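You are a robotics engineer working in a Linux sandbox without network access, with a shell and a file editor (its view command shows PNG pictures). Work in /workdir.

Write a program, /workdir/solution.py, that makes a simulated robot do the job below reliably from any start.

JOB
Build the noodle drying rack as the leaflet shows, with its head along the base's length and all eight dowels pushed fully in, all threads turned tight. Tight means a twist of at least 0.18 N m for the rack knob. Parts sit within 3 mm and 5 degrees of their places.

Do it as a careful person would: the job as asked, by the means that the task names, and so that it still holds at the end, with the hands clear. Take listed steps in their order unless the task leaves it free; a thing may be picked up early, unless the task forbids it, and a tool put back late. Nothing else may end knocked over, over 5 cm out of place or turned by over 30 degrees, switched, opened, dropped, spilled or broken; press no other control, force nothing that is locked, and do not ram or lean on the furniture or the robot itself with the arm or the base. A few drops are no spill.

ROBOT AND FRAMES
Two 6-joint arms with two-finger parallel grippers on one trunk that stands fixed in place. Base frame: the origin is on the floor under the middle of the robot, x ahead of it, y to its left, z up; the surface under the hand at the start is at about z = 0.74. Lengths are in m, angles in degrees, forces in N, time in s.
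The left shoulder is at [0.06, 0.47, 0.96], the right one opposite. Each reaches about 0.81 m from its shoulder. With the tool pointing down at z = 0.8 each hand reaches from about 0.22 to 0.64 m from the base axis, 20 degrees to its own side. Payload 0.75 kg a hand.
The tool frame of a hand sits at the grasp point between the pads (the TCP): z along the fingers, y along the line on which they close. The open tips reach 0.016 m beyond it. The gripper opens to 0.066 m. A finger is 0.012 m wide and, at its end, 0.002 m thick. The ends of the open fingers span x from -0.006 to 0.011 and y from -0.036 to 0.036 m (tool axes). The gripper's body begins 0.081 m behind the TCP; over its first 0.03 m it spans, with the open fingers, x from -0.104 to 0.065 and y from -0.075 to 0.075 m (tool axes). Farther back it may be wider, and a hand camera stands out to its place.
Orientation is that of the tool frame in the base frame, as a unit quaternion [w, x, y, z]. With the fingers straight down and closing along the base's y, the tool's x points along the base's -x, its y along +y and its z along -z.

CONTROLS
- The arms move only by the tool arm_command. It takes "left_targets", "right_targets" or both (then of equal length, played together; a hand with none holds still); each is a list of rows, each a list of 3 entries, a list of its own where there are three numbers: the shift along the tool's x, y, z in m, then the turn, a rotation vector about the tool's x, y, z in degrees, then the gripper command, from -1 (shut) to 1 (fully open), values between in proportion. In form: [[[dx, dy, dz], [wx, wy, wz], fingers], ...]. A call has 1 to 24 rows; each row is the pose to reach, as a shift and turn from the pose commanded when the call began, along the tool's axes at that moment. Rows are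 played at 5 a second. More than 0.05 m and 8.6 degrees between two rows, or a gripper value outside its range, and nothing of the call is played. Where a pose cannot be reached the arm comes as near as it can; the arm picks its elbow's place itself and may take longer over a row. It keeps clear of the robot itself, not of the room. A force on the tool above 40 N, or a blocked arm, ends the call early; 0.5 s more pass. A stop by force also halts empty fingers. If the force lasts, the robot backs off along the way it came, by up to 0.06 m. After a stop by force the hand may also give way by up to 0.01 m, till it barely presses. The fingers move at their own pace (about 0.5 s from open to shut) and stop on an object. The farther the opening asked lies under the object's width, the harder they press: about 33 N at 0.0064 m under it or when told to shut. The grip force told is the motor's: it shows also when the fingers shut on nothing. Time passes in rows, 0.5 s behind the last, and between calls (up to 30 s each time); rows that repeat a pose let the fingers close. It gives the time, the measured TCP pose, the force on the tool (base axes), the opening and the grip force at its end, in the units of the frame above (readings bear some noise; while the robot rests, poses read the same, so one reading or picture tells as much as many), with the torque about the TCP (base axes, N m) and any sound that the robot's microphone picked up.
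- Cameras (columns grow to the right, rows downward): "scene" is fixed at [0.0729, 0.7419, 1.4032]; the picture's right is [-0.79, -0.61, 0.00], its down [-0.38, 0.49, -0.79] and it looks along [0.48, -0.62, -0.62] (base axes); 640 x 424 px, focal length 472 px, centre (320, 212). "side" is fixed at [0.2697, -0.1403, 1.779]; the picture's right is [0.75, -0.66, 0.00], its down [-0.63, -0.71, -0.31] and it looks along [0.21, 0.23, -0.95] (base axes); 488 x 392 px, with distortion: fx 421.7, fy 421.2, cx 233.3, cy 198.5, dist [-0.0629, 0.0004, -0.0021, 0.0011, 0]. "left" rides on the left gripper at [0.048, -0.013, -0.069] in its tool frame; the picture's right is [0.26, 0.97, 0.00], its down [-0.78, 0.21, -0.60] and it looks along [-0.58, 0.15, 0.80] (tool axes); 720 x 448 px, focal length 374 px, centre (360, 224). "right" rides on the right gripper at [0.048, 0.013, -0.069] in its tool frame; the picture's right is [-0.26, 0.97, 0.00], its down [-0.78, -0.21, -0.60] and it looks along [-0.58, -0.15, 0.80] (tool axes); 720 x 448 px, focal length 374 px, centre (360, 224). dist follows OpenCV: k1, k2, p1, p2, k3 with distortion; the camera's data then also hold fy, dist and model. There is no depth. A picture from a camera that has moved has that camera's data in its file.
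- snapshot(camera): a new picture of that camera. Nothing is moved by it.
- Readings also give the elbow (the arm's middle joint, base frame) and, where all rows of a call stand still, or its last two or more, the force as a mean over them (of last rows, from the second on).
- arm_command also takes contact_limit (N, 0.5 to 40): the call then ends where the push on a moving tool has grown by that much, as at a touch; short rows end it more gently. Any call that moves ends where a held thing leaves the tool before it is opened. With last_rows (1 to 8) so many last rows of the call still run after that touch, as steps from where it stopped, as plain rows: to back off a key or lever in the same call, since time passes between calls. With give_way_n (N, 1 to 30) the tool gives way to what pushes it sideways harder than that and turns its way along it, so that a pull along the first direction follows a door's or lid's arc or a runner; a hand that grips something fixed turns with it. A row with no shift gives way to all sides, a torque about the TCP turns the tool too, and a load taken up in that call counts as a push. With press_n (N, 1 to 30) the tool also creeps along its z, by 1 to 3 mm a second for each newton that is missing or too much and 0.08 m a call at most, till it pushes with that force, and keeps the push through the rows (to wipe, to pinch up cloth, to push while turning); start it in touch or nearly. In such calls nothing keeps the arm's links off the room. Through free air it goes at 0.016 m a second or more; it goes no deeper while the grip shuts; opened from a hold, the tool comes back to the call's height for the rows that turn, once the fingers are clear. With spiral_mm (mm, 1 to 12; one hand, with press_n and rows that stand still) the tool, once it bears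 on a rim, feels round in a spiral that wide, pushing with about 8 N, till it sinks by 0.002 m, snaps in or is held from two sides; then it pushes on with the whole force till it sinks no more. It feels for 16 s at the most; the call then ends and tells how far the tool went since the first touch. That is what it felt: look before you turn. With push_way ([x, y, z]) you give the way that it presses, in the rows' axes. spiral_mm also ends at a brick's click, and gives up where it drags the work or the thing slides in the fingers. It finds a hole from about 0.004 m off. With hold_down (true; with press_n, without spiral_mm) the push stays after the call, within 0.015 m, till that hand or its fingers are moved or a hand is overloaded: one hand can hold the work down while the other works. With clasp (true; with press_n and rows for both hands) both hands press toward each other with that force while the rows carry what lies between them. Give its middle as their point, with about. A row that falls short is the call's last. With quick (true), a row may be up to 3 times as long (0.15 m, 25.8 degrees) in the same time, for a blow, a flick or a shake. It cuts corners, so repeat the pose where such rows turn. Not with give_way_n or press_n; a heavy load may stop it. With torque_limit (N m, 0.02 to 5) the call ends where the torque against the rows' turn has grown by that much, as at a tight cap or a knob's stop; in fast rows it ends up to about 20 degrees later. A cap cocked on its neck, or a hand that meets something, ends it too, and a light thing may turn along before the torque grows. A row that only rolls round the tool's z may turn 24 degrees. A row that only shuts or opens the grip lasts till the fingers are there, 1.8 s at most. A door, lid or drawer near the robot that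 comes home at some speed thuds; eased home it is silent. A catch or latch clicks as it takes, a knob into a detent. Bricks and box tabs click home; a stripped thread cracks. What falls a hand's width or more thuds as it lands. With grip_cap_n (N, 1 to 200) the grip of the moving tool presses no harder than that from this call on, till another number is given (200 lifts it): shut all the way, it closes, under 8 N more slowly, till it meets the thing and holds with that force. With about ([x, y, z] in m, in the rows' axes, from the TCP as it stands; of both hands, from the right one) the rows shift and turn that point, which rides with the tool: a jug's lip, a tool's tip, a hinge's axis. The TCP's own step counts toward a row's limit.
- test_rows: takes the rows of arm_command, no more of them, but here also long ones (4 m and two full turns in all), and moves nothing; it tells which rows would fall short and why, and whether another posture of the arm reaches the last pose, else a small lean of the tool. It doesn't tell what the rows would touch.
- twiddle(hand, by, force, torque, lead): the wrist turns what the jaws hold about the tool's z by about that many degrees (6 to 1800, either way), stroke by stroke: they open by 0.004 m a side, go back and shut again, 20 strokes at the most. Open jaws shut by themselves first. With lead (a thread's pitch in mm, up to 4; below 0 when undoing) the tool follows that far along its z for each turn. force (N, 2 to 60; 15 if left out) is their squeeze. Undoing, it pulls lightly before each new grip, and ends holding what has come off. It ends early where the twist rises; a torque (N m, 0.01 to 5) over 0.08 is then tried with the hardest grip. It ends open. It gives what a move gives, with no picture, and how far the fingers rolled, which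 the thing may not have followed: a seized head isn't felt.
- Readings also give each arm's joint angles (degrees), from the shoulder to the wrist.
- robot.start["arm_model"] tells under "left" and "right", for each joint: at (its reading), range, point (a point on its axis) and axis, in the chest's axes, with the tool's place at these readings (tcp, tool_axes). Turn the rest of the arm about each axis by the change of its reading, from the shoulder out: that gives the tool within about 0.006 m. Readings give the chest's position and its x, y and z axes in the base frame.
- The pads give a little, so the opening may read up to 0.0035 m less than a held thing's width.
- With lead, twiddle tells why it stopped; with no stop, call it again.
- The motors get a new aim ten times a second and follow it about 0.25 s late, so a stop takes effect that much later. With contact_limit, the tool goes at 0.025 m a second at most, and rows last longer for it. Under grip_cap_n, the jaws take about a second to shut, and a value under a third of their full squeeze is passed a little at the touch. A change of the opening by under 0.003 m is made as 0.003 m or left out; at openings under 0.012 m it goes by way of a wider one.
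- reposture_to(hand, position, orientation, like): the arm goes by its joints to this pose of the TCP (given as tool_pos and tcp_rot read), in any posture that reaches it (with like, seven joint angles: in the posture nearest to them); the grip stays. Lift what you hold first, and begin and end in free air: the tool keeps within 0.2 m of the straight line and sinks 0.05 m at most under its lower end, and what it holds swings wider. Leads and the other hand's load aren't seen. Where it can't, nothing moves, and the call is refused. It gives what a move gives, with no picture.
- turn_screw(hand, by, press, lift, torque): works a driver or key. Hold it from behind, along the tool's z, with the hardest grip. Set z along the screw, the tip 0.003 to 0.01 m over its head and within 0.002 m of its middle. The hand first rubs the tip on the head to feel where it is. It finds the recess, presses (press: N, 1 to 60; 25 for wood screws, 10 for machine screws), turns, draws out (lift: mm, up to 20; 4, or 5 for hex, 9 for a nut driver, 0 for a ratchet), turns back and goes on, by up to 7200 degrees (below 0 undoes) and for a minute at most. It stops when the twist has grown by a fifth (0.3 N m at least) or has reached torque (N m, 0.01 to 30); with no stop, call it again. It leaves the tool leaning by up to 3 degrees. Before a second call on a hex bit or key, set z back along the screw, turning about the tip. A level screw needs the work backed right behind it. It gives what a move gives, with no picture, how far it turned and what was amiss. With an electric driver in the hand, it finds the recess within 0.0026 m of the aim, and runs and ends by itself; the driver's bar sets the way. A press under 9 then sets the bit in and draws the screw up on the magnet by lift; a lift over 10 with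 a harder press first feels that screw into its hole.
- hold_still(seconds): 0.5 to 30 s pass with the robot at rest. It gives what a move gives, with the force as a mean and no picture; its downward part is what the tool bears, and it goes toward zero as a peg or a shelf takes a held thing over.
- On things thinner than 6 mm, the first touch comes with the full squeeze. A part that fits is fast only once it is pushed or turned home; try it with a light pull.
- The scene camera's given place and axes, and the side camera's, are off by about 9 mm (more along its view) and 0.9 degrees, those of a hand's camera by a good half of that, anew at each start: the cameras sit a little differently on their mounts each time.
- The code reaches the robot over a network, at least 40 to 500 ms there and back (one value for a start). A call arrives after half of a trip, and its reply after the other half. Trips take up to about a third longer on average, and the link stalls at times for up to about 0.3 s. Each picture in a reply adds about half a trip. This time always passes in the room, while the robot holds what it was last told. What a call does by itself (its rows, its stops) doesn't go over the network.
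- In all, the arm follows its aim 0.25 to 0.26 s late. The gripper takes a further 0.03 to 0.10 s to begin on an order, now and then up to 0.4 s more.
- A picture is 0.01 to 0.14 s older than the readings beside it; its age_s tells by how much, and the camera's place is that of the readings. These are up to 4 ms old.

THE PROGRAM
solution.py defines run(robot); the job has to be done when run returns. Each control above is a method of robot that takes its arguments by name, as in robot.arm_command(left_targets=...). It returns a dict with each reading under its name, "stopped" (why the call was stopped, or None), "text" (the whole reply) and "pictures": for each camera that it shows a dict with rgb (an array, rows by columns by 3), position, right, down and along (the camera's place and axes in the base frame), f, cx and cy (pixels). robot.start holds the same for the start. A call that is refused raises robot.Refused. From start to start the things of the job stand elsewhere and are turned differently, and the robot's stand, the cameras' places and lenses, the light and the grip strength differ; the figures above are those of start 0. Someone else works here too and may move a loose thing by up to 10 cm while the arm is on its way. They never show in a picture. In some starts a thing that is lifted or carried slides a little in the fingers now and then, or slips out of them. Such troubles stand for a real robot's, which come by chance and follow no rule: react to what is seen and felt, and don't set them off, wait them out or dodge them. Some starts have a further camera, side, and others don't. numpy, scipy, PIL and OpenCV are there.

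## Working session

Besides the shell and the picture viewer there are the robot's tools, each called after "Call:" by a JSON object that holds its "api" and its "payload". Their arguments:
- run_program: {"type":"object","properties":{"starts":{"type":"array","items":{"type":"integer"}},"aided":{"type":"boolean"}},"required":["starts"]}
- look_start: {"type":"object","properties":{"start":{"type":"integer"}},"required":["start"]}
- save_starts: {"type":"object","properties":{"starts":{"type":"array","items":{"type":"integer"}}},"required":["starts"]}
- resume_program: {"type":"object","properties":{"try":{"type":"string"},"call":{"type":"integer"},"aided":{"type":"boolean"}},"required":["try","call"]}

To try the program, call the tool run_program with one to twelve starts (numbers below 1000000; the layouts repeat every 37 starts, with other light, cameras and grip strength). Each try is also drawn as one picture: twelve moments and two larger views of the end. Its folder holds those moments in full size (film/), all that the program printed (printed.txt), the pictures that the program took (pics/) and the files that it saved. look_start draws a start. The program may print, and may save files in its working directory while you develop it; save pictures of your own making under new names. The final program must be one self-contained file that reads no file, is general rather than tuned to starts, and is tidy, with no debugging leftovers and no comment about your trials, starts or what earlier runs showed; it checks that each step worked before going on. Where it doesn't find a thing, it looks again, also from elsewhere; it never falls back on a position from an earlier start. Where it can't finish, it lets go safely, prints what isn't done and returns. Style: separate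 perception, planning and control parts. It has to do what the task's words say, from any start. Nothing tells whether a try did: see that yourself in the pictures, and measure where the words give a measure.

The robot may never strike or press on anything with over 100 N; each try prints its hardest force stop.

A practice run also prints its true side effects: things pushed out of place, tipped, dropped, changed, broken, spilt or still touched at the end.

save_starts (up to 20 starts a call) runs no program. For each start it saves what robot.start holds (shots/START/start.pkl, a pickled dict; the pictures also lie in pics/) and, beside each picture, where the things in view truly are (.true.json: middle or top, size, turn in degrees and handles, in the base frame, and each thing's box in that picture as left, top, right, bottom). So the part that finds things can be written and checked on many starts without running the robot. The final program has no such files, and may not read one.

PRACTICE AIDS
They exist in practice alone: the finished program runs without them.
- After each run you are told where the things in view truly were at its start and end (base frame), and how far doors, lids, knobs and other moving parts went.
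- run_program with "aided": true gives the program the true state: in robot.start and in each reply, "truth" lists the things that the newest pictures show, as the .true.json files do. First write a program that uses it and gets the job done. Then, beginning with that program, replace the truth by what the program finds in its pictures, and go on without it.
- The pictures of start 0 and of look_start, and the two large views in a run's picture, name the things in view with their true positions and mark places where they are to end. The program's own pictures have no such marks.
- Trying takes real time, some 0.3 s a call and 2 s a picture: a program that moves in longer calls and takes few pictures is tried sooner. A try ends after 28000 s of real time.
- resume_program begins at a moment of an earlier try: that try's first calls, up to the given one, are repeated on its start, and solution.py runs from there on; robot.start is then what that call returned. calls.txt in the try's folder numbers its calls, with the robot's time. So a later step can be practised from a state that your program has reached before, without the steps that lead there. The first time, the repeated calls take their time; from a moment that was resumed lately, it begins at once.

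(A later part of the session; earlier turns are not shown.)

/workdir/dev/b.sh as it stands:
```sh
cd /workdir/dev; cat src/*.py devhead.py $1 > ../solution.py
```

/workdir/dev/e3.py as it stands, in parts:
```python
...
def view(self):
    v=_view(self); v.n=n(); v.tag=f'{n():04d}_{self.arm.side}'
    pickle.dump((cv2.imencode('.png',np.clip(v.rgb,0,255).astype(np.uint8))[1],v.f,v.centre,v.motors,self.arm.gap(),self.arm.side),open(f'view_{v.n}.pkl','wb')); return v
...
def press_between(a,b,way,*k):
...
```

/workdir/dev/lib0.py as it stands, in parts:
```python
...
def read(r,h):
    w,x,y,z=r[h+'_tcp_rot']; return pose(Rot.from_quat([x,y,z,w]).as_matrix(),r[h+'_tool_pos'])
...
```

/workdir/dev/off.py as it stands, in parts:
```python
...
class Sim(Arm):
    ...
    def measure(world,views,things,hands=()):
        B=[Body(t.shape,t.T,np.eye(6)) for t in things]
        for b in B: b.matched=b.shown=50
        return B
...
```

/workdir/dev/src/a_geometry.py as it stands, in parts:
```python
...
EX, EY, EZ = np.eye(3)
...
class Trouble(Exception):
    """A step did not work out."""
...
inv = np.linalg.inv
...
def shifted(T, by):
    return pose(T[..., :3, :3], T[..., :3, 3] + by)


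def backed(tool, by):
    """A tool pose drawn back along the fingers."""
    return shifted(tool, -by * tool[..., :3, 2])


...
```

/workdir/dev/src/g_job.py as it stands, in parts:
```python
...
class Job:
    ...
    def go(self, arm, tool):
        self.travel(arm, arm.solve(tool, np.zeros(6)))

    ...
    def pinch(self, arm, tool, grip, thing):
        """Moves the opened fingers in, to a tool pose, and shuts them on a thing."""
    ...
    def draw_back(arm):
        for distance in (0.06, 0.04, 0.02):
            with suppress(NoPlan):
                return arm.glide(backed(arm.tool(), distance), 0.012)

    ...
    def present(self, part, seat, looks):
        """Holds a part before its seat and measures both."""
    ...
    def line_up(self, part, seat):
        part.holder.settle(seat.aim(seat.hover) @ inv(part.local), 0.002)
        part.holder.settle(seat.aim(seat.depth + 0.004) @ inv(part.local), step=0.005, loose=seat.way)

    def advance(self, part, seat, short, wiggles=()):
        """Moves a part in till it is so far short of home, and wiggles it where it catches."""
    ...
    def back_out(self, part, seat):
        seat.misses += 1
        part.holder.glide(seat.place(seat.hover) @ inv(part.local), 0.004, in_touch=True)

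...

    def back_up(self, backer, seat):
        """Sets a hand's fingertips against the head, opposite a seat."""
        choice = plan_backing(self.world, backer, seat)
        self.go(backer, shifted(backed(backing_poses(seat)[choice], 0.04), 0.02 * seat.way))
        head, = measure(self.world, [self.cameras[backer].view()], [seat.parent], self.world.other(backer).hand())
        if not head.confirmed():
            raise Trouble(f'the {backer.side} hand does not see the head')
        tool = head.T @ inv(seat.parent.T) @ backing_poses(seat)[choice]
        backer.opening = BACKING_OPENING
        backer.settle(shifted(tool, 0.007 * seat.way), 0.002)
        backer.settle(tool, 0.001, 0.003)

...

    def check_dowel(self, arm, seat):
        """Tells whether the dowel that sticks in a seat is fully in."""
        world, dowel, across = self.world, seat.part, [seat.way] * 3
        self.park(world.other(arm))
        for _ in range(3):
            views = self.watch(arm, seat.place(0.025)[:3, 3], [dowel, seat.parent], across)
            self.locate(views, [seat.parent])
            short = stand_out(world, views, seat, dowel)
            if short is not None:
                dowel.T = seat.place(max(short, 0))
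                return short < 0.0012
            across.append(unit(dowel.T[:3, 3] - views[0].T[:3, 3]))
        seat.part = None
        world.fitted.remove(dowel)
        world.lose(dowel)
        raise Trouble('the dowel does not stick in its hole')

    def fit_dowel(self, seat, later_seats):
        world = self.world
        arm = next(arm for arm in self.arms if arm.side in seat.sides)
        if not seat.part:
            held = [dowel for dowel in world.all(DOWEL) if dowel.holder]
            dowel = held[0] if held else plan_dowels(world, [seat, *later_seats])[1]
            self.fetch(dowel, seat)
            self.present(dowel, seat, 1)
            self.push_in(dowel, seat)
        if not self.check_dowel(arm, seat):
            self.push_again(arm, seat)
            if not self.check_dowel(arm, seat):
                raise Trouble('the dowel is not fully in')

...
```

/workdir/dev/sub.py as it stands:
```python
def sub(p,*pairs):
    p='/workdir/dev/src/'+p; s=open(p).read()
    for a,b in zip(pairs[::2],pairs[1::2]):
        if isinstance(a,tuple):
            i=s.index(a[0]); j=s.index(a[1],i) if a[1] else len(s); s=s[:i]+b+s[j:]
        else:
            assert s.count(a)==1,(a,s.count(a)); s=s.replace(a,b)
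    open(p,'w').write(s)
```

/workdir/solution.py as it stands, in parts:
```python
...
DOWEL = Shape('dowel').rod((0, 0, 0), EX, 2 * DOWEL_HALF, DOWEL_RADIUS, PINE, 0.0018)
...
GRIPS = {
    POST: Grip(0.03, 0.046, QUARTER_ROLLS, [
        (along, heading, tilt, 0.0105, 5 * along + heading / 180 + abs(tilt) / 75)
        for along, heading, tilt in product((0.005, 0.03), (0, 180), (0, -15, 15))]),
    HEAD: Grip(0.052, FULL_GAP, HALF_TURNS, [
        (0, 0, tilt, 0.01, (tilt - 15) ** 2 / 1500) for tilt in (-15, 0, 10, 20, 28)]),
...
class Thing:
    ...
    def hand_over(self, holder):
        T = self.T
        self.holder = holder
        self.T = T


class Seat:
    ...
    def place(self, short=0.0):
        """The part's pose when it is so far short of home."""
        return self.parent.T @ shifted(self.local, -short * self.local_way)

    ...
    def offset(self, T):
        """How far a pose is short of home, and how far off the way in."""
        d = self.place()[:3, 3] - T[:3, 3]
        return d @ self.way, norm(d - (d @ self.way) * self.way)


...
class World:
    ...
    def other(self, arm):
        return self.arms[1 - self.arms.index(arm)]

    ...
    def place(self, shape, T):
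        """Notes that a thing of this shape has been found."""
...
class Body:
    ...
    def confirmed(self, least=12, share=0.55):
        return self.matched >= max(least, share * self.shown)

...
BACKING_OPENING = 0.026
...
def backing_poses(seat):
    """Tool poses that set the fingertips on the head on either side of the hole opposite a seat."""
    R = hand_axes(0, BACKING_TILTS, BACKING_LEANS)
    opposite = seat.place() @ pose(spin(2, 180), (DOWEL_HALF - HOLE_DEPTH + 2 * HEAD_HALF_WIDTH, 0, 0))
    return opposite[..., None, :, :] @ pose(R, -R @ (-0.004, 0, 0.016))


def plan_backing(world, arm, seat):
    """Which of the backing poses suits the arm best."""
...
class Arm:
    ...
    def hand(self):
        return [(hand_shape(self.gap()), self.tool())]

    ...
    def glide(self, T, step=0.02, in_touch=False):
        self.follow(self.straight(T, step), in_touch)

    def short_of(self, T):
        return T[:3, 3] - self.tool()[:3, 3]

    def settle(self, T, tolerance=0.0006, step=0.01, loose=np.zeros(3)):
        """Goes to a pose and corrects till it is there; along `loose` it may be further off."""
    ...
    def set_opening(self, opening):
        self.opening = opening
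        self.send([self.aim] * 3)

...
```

```bash
cd /workdir/dev; cat src/a_geometry.py src/b_models.py; cat devhead.py
```

```text
"""Builds the noodle drying rack: post into base, head onto post, knob, eight dowels.

Lengths are in metres and angles in degrees; a pose is a 4 x 4 matrix in the robot's base frame.
The parts of the program: geometry, models, perception, planning, control and the job itself.
"""
from collections import namedtuple
from contextlib import suppress
from copy import copy
from itertools import product

import cv2
import numpy as np
from scipy.optimize import least_squares, linear_sum_assignment
from scipy.sparse.csgraph import dijkstra
from scipy.spatial import ConvexHull
from scipy.spatial.transform import Rotation

# ================================================================================ geometry

EX, EY, EZ = np.eye(3)
TABLE_Z = 0.74


class Trouble(Exception):
    """A step did not work out."""


class NoPlan(Trouble):
    """The arms cannot do what is asked with the things as they lie."""


def norm(v):
    return np.linalg.norm(v, axis=-1)


def unit(v):
    v = np.asarray(v, float)
    return v / np.maximum(norm(v), 1e-12)[..., None]


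def dot(a, b):
    return (a * b).sum(-1)


def wrap(angle, period=360.0):
    return (angle + period / 2) % period - period / 2


def grid(*axes):
    """All combinations of the values, one flat array for each axis."""
    return [a.ravel() for a in np.meshgrid(*axes, indexing='ij')]


def rot(vector):
    return Rotation.from_rotvec(np.array(vector, float), degrees=True).as_matrix()


def rotvec(matrix):
    return Rotation.from_matrix(np.array(matrix)).as_rotvec(degrees=True)


def spin(axis, degrees):
    """Rotation matrices about a coordinate axis (0, 1 or 2)."""
    c, s = np.cos(np.radians(degrees)), np.sin(np.radians(degrees))
    i, j = (axis + 1) % 3, (axis + 2) % 3
    R = np.zeros(np.shape(c) + (3, 3))
    R[..., axis, axis] = 1
    R[..., i, i], R[..., i, j], R[..., j, i], R[..., j, j] = c, -s, s, c
    return R


def pose(R=np.eye(3), p=(0, 0, 0)):
    R, p = np.asarray(R, float), np.asarray(p, float)
    T = np.zeros(np.broadcast_shapes(R.shape[:-2], p.shape[:-1]) + (4, 4))
    T[..., :3, :3], T[..., :3, 3], T[..., 3, 3] = R, p, 1
    return T


inv = np.linalg.inv


def apply(T, points):
    points = np.asarray(points, float)
    if points.ndim == 1:
        return T[..., :3, :3] @ points + T[..., :3, 3]
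    return points @ np.swapaxes(T[..., :3, :3], -1, -2) + T[..., None, :3, 3]


def shifted(T, by):
    return pose(T[..., :3, :3], T[..., :3, 3] + by)


def backed(tool, by):
    """A tool pose drawn back along the fingers."""
    return shifted(tool, -by * tool[..., :3, 2])


def nudged(T, x):
    """T shifted by x[:3] and turned about its own origin by x[3:], in its parent's axes."""
    return pose(rot(x[..., 3:]) @ T[..., :3, :3], T[..., :3, 3] + x[..., :3])


def difference(T, T0):
    """The x for which nudged(T0, x) is T."""
    turn = rotvec(T[..., :3, :3] @ np.swapaxes(T0[..., :3, :3], -1, -2))
    return np.concatenate([T[..., :3, 3] - T0[..., :3, 3], turn], -1)


def turns(axis, degrees):
    return pose(spin(axis, np.array(degrees, float)))


def nearest_turn(T, alike, reference):
    """Of the poses that look the same as T, the one that is turned most nearly like the reference."""
    return (T @ alike)[norm(difference(T @ alike, reference)[:, 3:]).argmin()]


def straightened(T):
    """T turned so that the axis that is nearest to upright stands upright."""
    up = T[:3, np.abs(T[2, :3]).argmax()]
    return nudged(T, np.r_[0, 0, 0, np.degrees(np.cross(up * np.sign(up[2]), EZ))])


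def level(x, y, z, yaw):
    return pose(spin(2, yaw), np.stack(np.broadcast_arrays(x, y, z), -1))


def bearing(v):
    return np.degrees(np.arctan2(v[..., 1], v[..., 0]))


def yaw_of(T):
    return bearing(T[..., :3, 0])


def levelled(T, height):
    return level(*T[:2, 3], TABLE_Z + height, yaw_of(T))


def angle_between(a, b):
    return np.degrees(np.arccos(np.clip(dot(unit(a), unit(b)), -1, 1)))


def hand_axes(heading, tilt, lean=0.0):
    """Tool axes with the camera facing `heading`, the fingers raised by `tilt` from straight
    down toward that heading, and the whole leant about the level line of the heading."""
    return spin(2, heading) @ spin(0, lean) @ spin(1, -np.asarray(tilt)) @ np.diag([-1.0, 1.0, -1.0])


# ================================================================================ models

PINE, WALNUT, RED, DARK, OTHER = range(5)
CORNER, TUBE, MOUTH = range(3)
SIGNS = np.array(list(product((-1, 1), repeat=3)))


def ring(axis, count):
    """Unit vectors around a coordinate axis."""
    return spin(np.abs(axis).argmax(), np.arange(count) * 360 / count) @ np.roll(np.abs(axis), 1)


class Shape:
    """A rigid thing: convex solids, and sample points on the edges that a camera can find.
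    An edge sample holds its place, its direction, the normals of its two faces, the radius of
    its rounding, its kind and its material."""

    def __init__(self, name, spacing=0.004, tolerance=0.0005):
        self.name, self.spacing, self.tolerance = name, spacing, tolerance
        self.solids, self.boxes, self.edges = [], [], np.zeros((0, 15))

    def solid(self, corners, material):
        corners = np.asarray(corners, float)
        self.solids.append((np.unique(ConvexHull(corners).equations.round(7), axis=0), material))
        self.boxes.append((corners.min(0), corners.max(0)))
        return self

    def add_edges(self, points, *fields):
        fields = [np.broadcast_to(field, points.shape) for field in fields]
        self.edges = np.vstack([self.edges, np.hstack([points] + fields)])

    def line(self, a, b, *fields):
        count = max(3, int(norm(b - a) / self.spacing))
        self.add_edges(a + np.outer((np.arange(count) + 0.5) / count, b - a), unit(b - a), *fields)

    def box(self, centre, size, material, rounding=0.0, hidden=()):
        """`hidden` lists the faces whose edges are left out."""
        centre, half = np.array(centre, float), np.array(size) / 2
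        for k, a, b in product(range(3), (-1, 1), (-1, 1)):
            along, n1, n2 = np.roll(np.eye(3), -k, 0) * [[1], [a], [b]]
            if all(max(n1 @ face, n2 @ face) < 0.5 for face in hidden):
                middle, reach = centre + (n1 + n2) * (half - rounding), along * (half - 0.0015)
                self.line(middle - reach, middle + reach, n1, n2, (rounding, CORNER, material))
        return self.solid(centre + SIGNS * half, material)

    def rod(self, centre, axis, length, radius, material, chamfer=0.0):
        """A round bar whose ends may be chamfered."""
        ends, N = np.array([-axis, axis]), ring(axis, int(18 + 1200 * radius))
        shoulders, faces = centre + ends * (length / 2 - chamfer), centre + ends * length / 2
        if material != OTHER:
            self.line(*shoulders, axis, axis, (radius, TUBE, material))
            for out, shoulder, face in zip(ends, shoulders, faces):
                slope = unit(N + out) if chamfer else out
                self.add_edges(shoulder + N * radius, np.cross(axis, N), N, slope, (0, CORNER, material))
                if chamfer:
                    self.add_edges(face + N * (radius - chamfer), np.cross(axis, N), slope, out, (0, CORNER, material))
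        N = ring(axis, 12)
        return self.solid(np.vstack([*(shoulders[:, None] + radius * N), *(faces[:, None] + (radius - chamfer) * N)]),
                          material)

    def tenon(self, root, end, side, material, chamfer=0.002):
        """A square peg along x with a chamfered end."""
        out, kind, corners = np.sign(end - root) * EX, (0, CORNER, material), []
        root, shoulder, end = root * EX, end * EX - chamfer * out, end * EX
        for n in ring(EX, 4):
            t, slope = np.cross(EX, n), unit(n + out)
            corners += [root + (n + t) * side / 2, shoulder + (n + t) * side / 2, end + (n + t) * (side / 2 - chamfer)]
            self.line(*corners[-3:-1], n, t, kind)
            self.line(corners[-2], corners[-2] - t * side, n, slope, kind)
            self.line(corners[-1], corners[-1] - t * (side - 2 * chamfer), slope, out, kind)
        return self.solid(corners, material)

    def bore(self, centre, axis, radius, material):
        N = ring(axis, 28)
        self.add_edges(centre + N * radius, np.cross(axis, N), axis, -N, (0, MOUTH, material))
        return self

    def mortise(self, centre, axis, side, material):
        for n in ring(axis, 4):
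            middle, reach = centre + n * side / 2, np.cross(axis, n) * (side / 2 - 0.001)
            self.line(middle - reach, middle + reach, axis, -n, (0, MOUTH, material))
        return self

    def cast(self, origin, rays):
        """How far each ray runs till it meets the shape, and the material that it meets."""
        nearest, met = np.full(len(rays), np.inf), np.full(len(rays), -1)
        for planes, material in self.solids:
            slope = rays @ planes[:, :3].T
            t = -(planes[:, :3] @ origin + planes[:, 3]) / np.where(slope == 0, 1e-12, slope)
            enter, leave = np.where(slope < 0, t, -np.inf).max(1), np.where(slope < 0, np.inf, t).min(1)
            hit = (0 < enter) & (enter < np.minimum(leave, nearest))
            nearest[hit], met[hit] = enter[hit], material
        return nearest, met

    def corners(self):
        return np.vstack([np.where(SIGNS > 0, high, low) for low, high in self.boxes])

    def balls(self):
        """Small spheres (x, y, z, radius) that fill the shape."""
        out = []
        for low, high in self.boxes:
            radius = (high - low).min() / 2
            axes = [np.linspace(a + radius, b - radius, int(np.ceil((b - a - 2 * radius) / 0.02 - 0.01)) + 1)
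                    for a, b in zip(low, high)]
            out.append(np.column_stack(grid(*axes, [radius * 1.15])))
        return np.vstack(out)


# Each part has its origin in its middle and its length along x; as it lies on the table, z is up.
HOLES_ALONG_HEAD = (-0.088, -0.036, 0.036, 0.088)
HEAD_HALF_WIDTH, HOLE_DEPTH = 0.026, 0.0228
DOWEL_HALF, DOWEL_RADIUS = 0.08, 0.006
DOWELS_ON_REST = pose(p=[(0, y, 0.013) for y in (-0.057, -0.019, 0.019, 0.057)])

BASE = Shape('base').box((0, 0, 0.0016), (0.2, 0.16, 0.0308), PINE).mortise(0.017 * EZ, EZ, 0.0228, PINE)
POST = Shape('post', 0.003).box((-0.008, 0, 0), (0.166, 0.03, 0.03), PINE, 0.002)
POST.tenon(-0.091, -0.117, 0.022, PINE).tenon(0.075, 0.104, 0.018, PINE)
POST.rod((0.11, 0, 0), EX, 0.014, 0.0025, OTHER)
HEAD = Shape('head').box((0, 0, 0), (0.212, 0.052, 0.03), WALNUT)
for face in (-1, 1):
    HEAD.mortise(face * 0.015 * EZ, face * EZ, 0.0184, WALNUT)
    for along in HOLES_ALONG_HEAD:
        HEAD.bore(along * EX + face * HEAD_HALF_WIDTH * EY, face * EY, 0.0061, WALNUT)
KNOB = Shape('knob', 0.002, 0.0013).rod((0, 0, 0.003), EZ, 0.02, 0.0175, RED, 0.0012)
KNOB.rod((0, 0, -0.0115), EZ, 0.003, 0.016, RED)
DOWEL = Shape('dowel').rod((0, 0, 0), EX, 2 * DOWEL_HALF, DOWEL_RADIUS, PINE, 0.0018)
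REST = Shape('dowel rest').box((0, 0, -0.008), (0.12, 0.152, 0.006), WALNUT)
for face in (-1, 1):
    REST.box((face * 0.054, 0, 0.0035), (0.012, 0.152, 0.017), WALNUT, hidden=[-EZ])
LEAFLET = Shape('leaflet')
for height in np.arange(0, 0.265, 0.038):
    LEAFLET.solid(np.array([(0.5 * height, -0.21, height), (0.2, 0.21, height + 0.038)])[
        (SIGNS > 0) * 1, range(3)], OTHER)

MIDDLE_HEIGHT = {BASE: 0.017, POST: 0.015, HEAD: 0.015, KNOB: 0.013, DOWEL: 0.006, REST: 0.011, LEAFLET: 0.0}
POST_ON_BASE = pose(spin(1, -90), (0, 0, 0.108))
HEAD_ON_POST = pose(spin(1, 90), (0.09, 0, 0))
KNOB_ON_HEAD = pose(p=(0, 0, 0.033))
THREAD_TRAVEL, TIGHT_TWIST = 0.005, 0.18
QUARTER_ROLLS, HALF_TURNS = turns(0, (0, 90, 180, 270)), turns(2, (0, 180))
ALL_TURNS, SMALL_ROLLS = turns(2, np.arange(0, 360, 20)), turns(0, (0, -9, 9, -18, 18, -27, 27))

FULL_GAP, PAD_MIDDLE = 0.066, 0.003
CAMERA_MOUNT = {'left': pose(rot([-31.161, -23.981, 72.430]), [0.0479, -0.0127, -0.0693]),
                'right': pose(rot([-25.673, -33.408, 100.795]), [0.0479, 0.0127, -0.0693])}


def finger_corners(gap, back):
    """The corners of both fingers' sections, so far back from the tips."""
    xs = (0.0088 + 0.204 * back, -0.001 - 0.363 * back)
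    ys = (gap / 2 + 0.085 * back, gap / 2 + 0.002 + 0.428 * back)
    return np.array([[(x, side * y, 0.016 - back) for x in xs for y in ys] for side in (-1, 1)])


def hand_shape(gap):
    """What a hand hides from a camera."""
    hand = Shape('hand').solid((-0.02, 0, -0.14) + SIGNS * (0.085, 0.075, 0.055), DARK)
    for corners in np.hstack([finger_corners(gap, 0), finger_corners(gap, 0.097)]):
        hand.solid(corners, DARK)
    return hand


def hand_balls(gap, side):
    """Spheres (x, y, z, radius) that cover a hand."""
    balls = [(0, 0, z, 0.04) for z in (-0.19, -0.16, -0.125)]
    balls += [(0, y, -0.102, 0.025) for y in (-0.058, -0.028, 0.028, 0.058)]
    balls += [(-0.045, 0, -0.115, 0.028), (-0.082, 0, -0.105, 0.03),
              (0.053, CAMERA_MOUNT[side][1, 3], -0.079, 0.025)]
    for back in (0.001, 0.009, 0.019, 0.031, 0.045, 0.062, 0.08):
        for corners in finger_corners(gap, back)[:, :3]:
            inward = unit(corners.mean(0) - corners)
            radius = 0.001 + 0.09 * back
            balls += [(*centre, radius) for centre in corners + inward * radius]
    return np.array(balls)


class Grip:
    """How a part may be gripped: its width between the pads, the opening for the approach and the
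    turns that leave it the same. Each hold is given by the place along the part, the hand's
    heading and tilt, how far the tips reach past the part's axis, and a cost."""

    def __init__(self, width, opening, alike, holds):
        along, heading, tilt, past, self.costs = np.transpose(holds)
        R = hand_axes(heading, tilt)
        pads = (PAD_MIDDLE, 0, 0.016) - np.outer(past, EZ)
        self.holds = pose(R, np.outer(along, EX) - (R @ pads[..., None])[..., 0])
        self.width, self.opening, self.alike = width, opening, alike


GRIPS = {
    POST: Grip(0.03, 0.046, QUARTER_ROLLS, [
        (along, heading, tilt, 0.0105, 5 * along + heading / 180 + abs(tilt) / 75)
        for along, heading, tilt in product((0.005, 0.03), (0, 180), (0, -15, 15))]),
    HEAD: Grip(0.052, FULL_GAP, HALF_TURNS, [
        (0, 0, tilt, 0.01, (tilt - 15) ** 2 / 1500) for tilt in (-15, 0, 10, 20, 28)]),
    KNOB: Grip(0.035, 0.052, ALL_TURNS, [(0, 0, tilt, 0.007, tilt ** 2 / 3000) for tilt in (0, 15, 30, 38)]),
    DOWEL: Grip(0.012, 0.028, (HALF_TURNS[:, None] @ SMALL_ROLLS).reshape(-1, 4, 4), [
        (0.008, 0, 35, 0.0105, 0), (0.008, 0, 27, 0.0105, 0.5), (0.008, 0, 25, 0.0025, 1.5)])}
ROUGH_HOLDS = {POST: product((-0.07, -0.035, 0.005, 0.06), (0, 180), (0, 25, 45), [0.008]),
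               HEAD: product((-0.088, -0.065, -0.04, 0.04), [0], (0, 25, 45, 55), [0.004]),
               KNOB: product([0], [0], (45, 55), [0.007]),
               DOWEL: product((-0.066, -0.03, 0.008), [0], (0, 25, 45, 55), [0.0035])}
ROUGH_GRIPS = {shape: Grip(grip.width, grip.opening, grip.alike, [(*hold, 0) for hold in ROUGH_HOLDS[shape]])
               for shape, grip in GRIPS.items()}
POST_AS_HANDLE = Grip(0.03, 0.056, QUARTER_ROLLS, [(-0.045, 0, -26, 0.0105, 0), (-0.03, 0, -18, 0.0105, 2)])


class Thing:
    """A shape at a pose; while an arm holds it, it rides with that arm's tool."""

    def __init__(self, shape, T):
        self.shape, self.name = shape, shape.name
        self.holder, self.local = None, T

    @property
    def T(self):
        return self.local if self.holder is None else self.holder.tool() @ self.local

    @T.setter
    def T(self, T):
        self.local = T if self.holder is None else inv(self.holder.tool()) @ T

    def hand_over(self, holder):
        T = self.T
        self.holder = holder
        self.T = T


class Seat:
    """Where a part belongs on its parent. In the parent's frame: the part's pose, and the way it
    goes in. `depth` is how far it goes in; `alike` are the turns that fit just as well;
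    `sides` are the arms that may fit it."""

    def __init__(self, name, shape, parent, local, way, depth, alike, stand_off, sides=('left', 'right')):
        self.name, self.shape, self.parent, self.local, self.local_way = name, shape, parent, local, way
        self.depth, self.alike, self.hover, self.sides = depth, alike, depth + stand_off, sides
        self.part, self.misses = None, 0

    @property
    def way(self):
        return self.parent.T[:3, :3] @ self.local_way

    def place(self, short=0.0):
        """The part's pose when it is so far short of home."""
        return self.parent.T @ shifted(self.local, -short * self.local_way)

    def aim(self, short):
        """The same, set a little aside after each miss, and each time in another direction."""
        aside = rot(137.5 * self.misses * self.local_way) @ np.roll(self.local_way, 1)
        return shifted(self.place(short), self.parent.T[:3, :3] @ aside * 0.0013 * (self.misses > 1))

    def leading_end(self, short=0.0):
        """Where the end of the part that goes in first is then."""
        length = (self.shape.corners() @ self.local[:3, :3].T @ self.local_way).max()
        return self.place(short - length)[:3, 3]

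    def offset(self, T):
        """How far a pose is short of home, and how far off the way in."""
        d = self.place()[:3, 3] - T[:3, 3]
        return d @ self.way, norm(d - (d @ self.way) * self.way)


def post_seat(base):
    return Seat('the post into the base', POST, base, POST_ON_BASE, -EZ, 0.026, QUARTER_ROLLS, 0.02)


def head_seat(post):
    return Seat('the head onto the post', HEAD, post, HEAD_ON_POST, -EX, 0.029, HALF_TURNS, 0.03)


def knob_seat(head):
    return Seat('the knob onto the stud', KNOB, head, KNOB_ON_HEAD, -EZ, 0.007, ALL_TURNS, 0.015)


def dowel_seat(head, face, along):
    middle = (along, face * (HEAD_HALF_WIDTH - HOLE_DEPTH + DOWEL_HALF), 0)
    side = 'left' if face > 0 else 'right'
    return Seat(f'dowel {HOLES_ALONG_HEAD.index(along) + 1} into the {side} side', DOWEL, head,
                pose(spin(2, -90 * face), middle), -face * EY, HOLE_DEPTH, SMALL_ROLLS, 0.022, [side])


class World:
    """The arms and the things as last seen. Till all are found, the arms keep out of the space
    where they may be."""
    COUNTS = {BASE: 1, LEAFLET: 1, REST: 2, HEAD: 1, POST: 1, KNOB: 1, DOWEL: 8}
    LOW_THINGS, LEAFLET_ZONE = ((0.2, -1, 0), (1, 1, 0.8)), ((0.6, -0.4, 0), (1, 0.4, 1.02))

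    def __init__(self, arms):
        self.arms, self.things, self.fitted, self.lost = arms, [], [], []
        self.front = None

    def missing(self, shape):
        return self.COUNTS[shape] - sum(thing not in self.lost for thing in self.all(shape))

    def keep_out(self):
        return [self.LOW_THINGS] * any(map(self.missing, self.COUNTS)) + [self.LEAFLET_ZONE] * self.missing(LEAFLET)

    def other(self, arm):
        return self.arms[1 - self.arms.index(arm)]

    def all(self, *shapes):
        return [thing for thing in self.things if thing.shape in shapes]

    def one(self, shape):
        return self.all(shape)[0]

    def loose(self, *shapes):
        return [thing for thing in self.all(*shapes) if thing not in self.fitted]

    def held(self, arm):
        return next((thing for thing in self.things if thing.holder is arm), None)

    def imagined(self, without=(), extra=()):
        world = copy(self)
        world.things = [thing for thing in self.things if thing not in without] + list(extra)
        world.keep_out = self.keep_out
        return world

    def overhang(self, shape, poses):
        """How far a shape at each pose sticks out over the table's near edge."""
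        return -apply(inv(self.front) @ poses, shape.corners())[..., 0].min(-1)

    def scenery(self, without=()):
        return [(thing.shape, thing.T) for thing in self.things if thing not in (*without, *self.lost)]

    def group(self, thing):
        """A thing and what goes with it: the rack's parts go together."""
        return self.fitted if thing in self.fitted else [thing]

    def move(self, thing, T):
        change = T @ inv(thing.T)
        for part in self.group(thing):
            part.T = change @ part.T

    def lose(self, thing):
        """Notes that a thing is no longer where it was."""
        if thing.holder:
            thing.hand_over(None)
            thing.T = levelled(thing.T, MIDDLE_HEIGHT[thing.shape])
        self.lost += self.group(thing)

    def place(self, shape, T):
        """Notes that a thing of this shape has been found."""
        lost = [thing for thing in self.all(shape) if thing in self.lost]
        if not lost:
            self.things.append(Thing(shape, T))
            return
        thing = min(lost, key=lambda thing: norm(thing.T[:3, 3] - T[:3, 3]))
        self.move(thing, nearest_turn(T, HALF_TURNS, thing.T) if shape is BASE else T)
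        self.lost = [other for other in self.lost if other not in self.group(thing)]


# ---- development only
import pickle
np.set_printoptions(precision=2,suppress=True,linewidth=200)
LOG=[]
_call=Link.call
def _logged(self,name,**a):
    r=_call(self,name,**a)
    LOG.append((name,a,{k:v for k,v in r.items() if k!='pictures'}))
    odd=[l for l in r.get('text','').split('\n') if any(w in l.lower() for w in('sound','thud','crack','click','heard','slid','left the'))]
    if odd: print('   TEXT',len(LOG),odd)
    return r
Link.call=_logged
def truth(link,name):
    for _,_,r in LOG[::-1]+[(0,0,link.robot.start)]:
        if 'truth' in r:
            t=[x for x in r['truth'] if x['name']==name]
            if t: return t
def brief(r):
    keep=[l for l in r['text'].split('\n') if not any(l.startswith(k) for k in('t:','left_','right_','chest','left joints','right joints','truth'))]
    return f"t={r.get('t')} stopped={r['stopped']} "+' | '.join(keep)[:400]
import builtins
_out=open('out.txt','w')
def say(*a): builtins.print(*a)
def print(*a,**k): builtins.print(*a,file=_out,flush=True)
```

```bash
cd /workdir/dev; cp -r src old/src_040; cat > /tmp/ed1.py <<'EOF'
import sys; sys.path.insert(0,'/workdir/dev')
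from sub import sub
import re
p='/workdir/dev/src/g_job.py'
s=open(p).read()
a=s.index('    def back_up(self, backer, seat):'); b=s.index('    def check_dowel(self, arm, seat):')
new='''    @contextmanager
    def backed_up(self, backer, seat):
        """Keeps a hand's fingertips against the head, opposite a seat."""
        choice = plan_backing(self.world, backer, seat)
        self.go(backer, shifted(backed(backing_poses(seat)[choice], 0.04), 0.02 * seat.way))
        head, = measure(self.world, [self.cameras[backer].view()], [seat.parent], self.world.other(backer).hand())
        if not head.confirmed():
            raise Trouble(f'the {backer.side} hand does not see the head')
        tool = head.T @ inv(seat.parent.T) @ backing_poses(seat)[choice]
        backer.opening = BACKING_OPENING
        try:
            backer.settle(shifted(tool, 0.007 * seat.way), 0.002)
            backer.settle(tool, 0.001, 0.003)
            yield
        finally:
            backer.glide(shifted(backer.tool(), 0.015 * seat.way + 0.04 * EZ), 0.01)

    def push_in(self, dowel, seat):
        """Pushes a dowel home, with the other hand holding against it. The hand lets go only if
        it gets there; if not, it draws the dowel back."""
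        arm, backer = dowel.holder, self.world.other(dowel.holder)
        backing = backer.tool()

        def short():
            return seat.offset(dowel.T)[0] - backer.short_of(backing) @ seat.way

        try:
            if short() > seat.depth:
                self.line_up(dowel, seat)
                self.advance(dowel, seat, seat.depth - 0.005)
            for _ in range(4):
                before = short()
                press_between(arm, backer, seat.way, before, before - seat.depth + 0.007)
                if not 0.005 < short() < before - 0.002:
                    break
            if short() > 0.005:
                raise Trouble('the dowel did not go into its hole')
        except Trouble:
            if dowel.holder:
                self.back_out(dowel, seat)
            raise
        dowel.hand_over(None)
        dowel.T, seat.part = seat.place(), dowel
        self.world.fitted.append(dowel)
        arm.set_opening(GRIPS[DOWEL].opening)

    def push_again(self, arm, seat):
        """Takes hold of the dowel that sticks in a seat and pushes it further."""
        dowel, grip = seat.part, GRIPS[DOWEL]
        self.go(arm, backed(dowel.T @ grip.holds[0], 0.04))
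        with self.backed_up(self.world.other(arm), seat):
            self.pinch(arm, dowel.T @ grip.holds[0], grip, dowel)
            self.world.fitted.remove(dowel)
            seat.part = None
            dowel.hand_over(arm)
            self.push_in(dowel, seat)
        self.draw_back(arm)

'''
s=s[:a]+new+s[b:]
s=s.replace('''            self.present(dowel, seat, 1)
            self.push_in(dowel, seat)
''','''            self.present(dowel, seat, 1)
            with self.backed_up(world.other(arm), seat):
                self.push_in(dowel, seat)
            self.draw_back(arm)
''')
open(p,'w').write(s)
p='/workdir/dev/src/a_geometry.py'
s=open(p).read().replace('from contextlib import suppress','from contextlib import contextmanager, suppress'); open(p,'w').write(s)
EOF
python /tmp/ed1.py; grep -n "back_up\|backed_up" -r src off.py e3.py; export OMP_NUM_THREADS=1; timeout 500 python off.py 24 | tail -5; echo 'dict()' > cfg.txt; sh b.sh e3.py; python -c "import ast;ast.parse(open('../solution.py').read())"
```

```text
src/g_job.py:362:    def backed_up(self, backer, seat):
src/g_job.py:411:        with self.backed_up(self.world.other(arm), seat):
src/g_job.py:444:            with self.backed_up(world.other(arm), seat):
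24 pL1 slidebR(0.37,-0.06,18) slidehL(0.54,-0.05,86) hR2 kL1 dL1 dL0 dL1 dL0 dR1 dR1 dR0 dR1 [242, 2784] 13s
```

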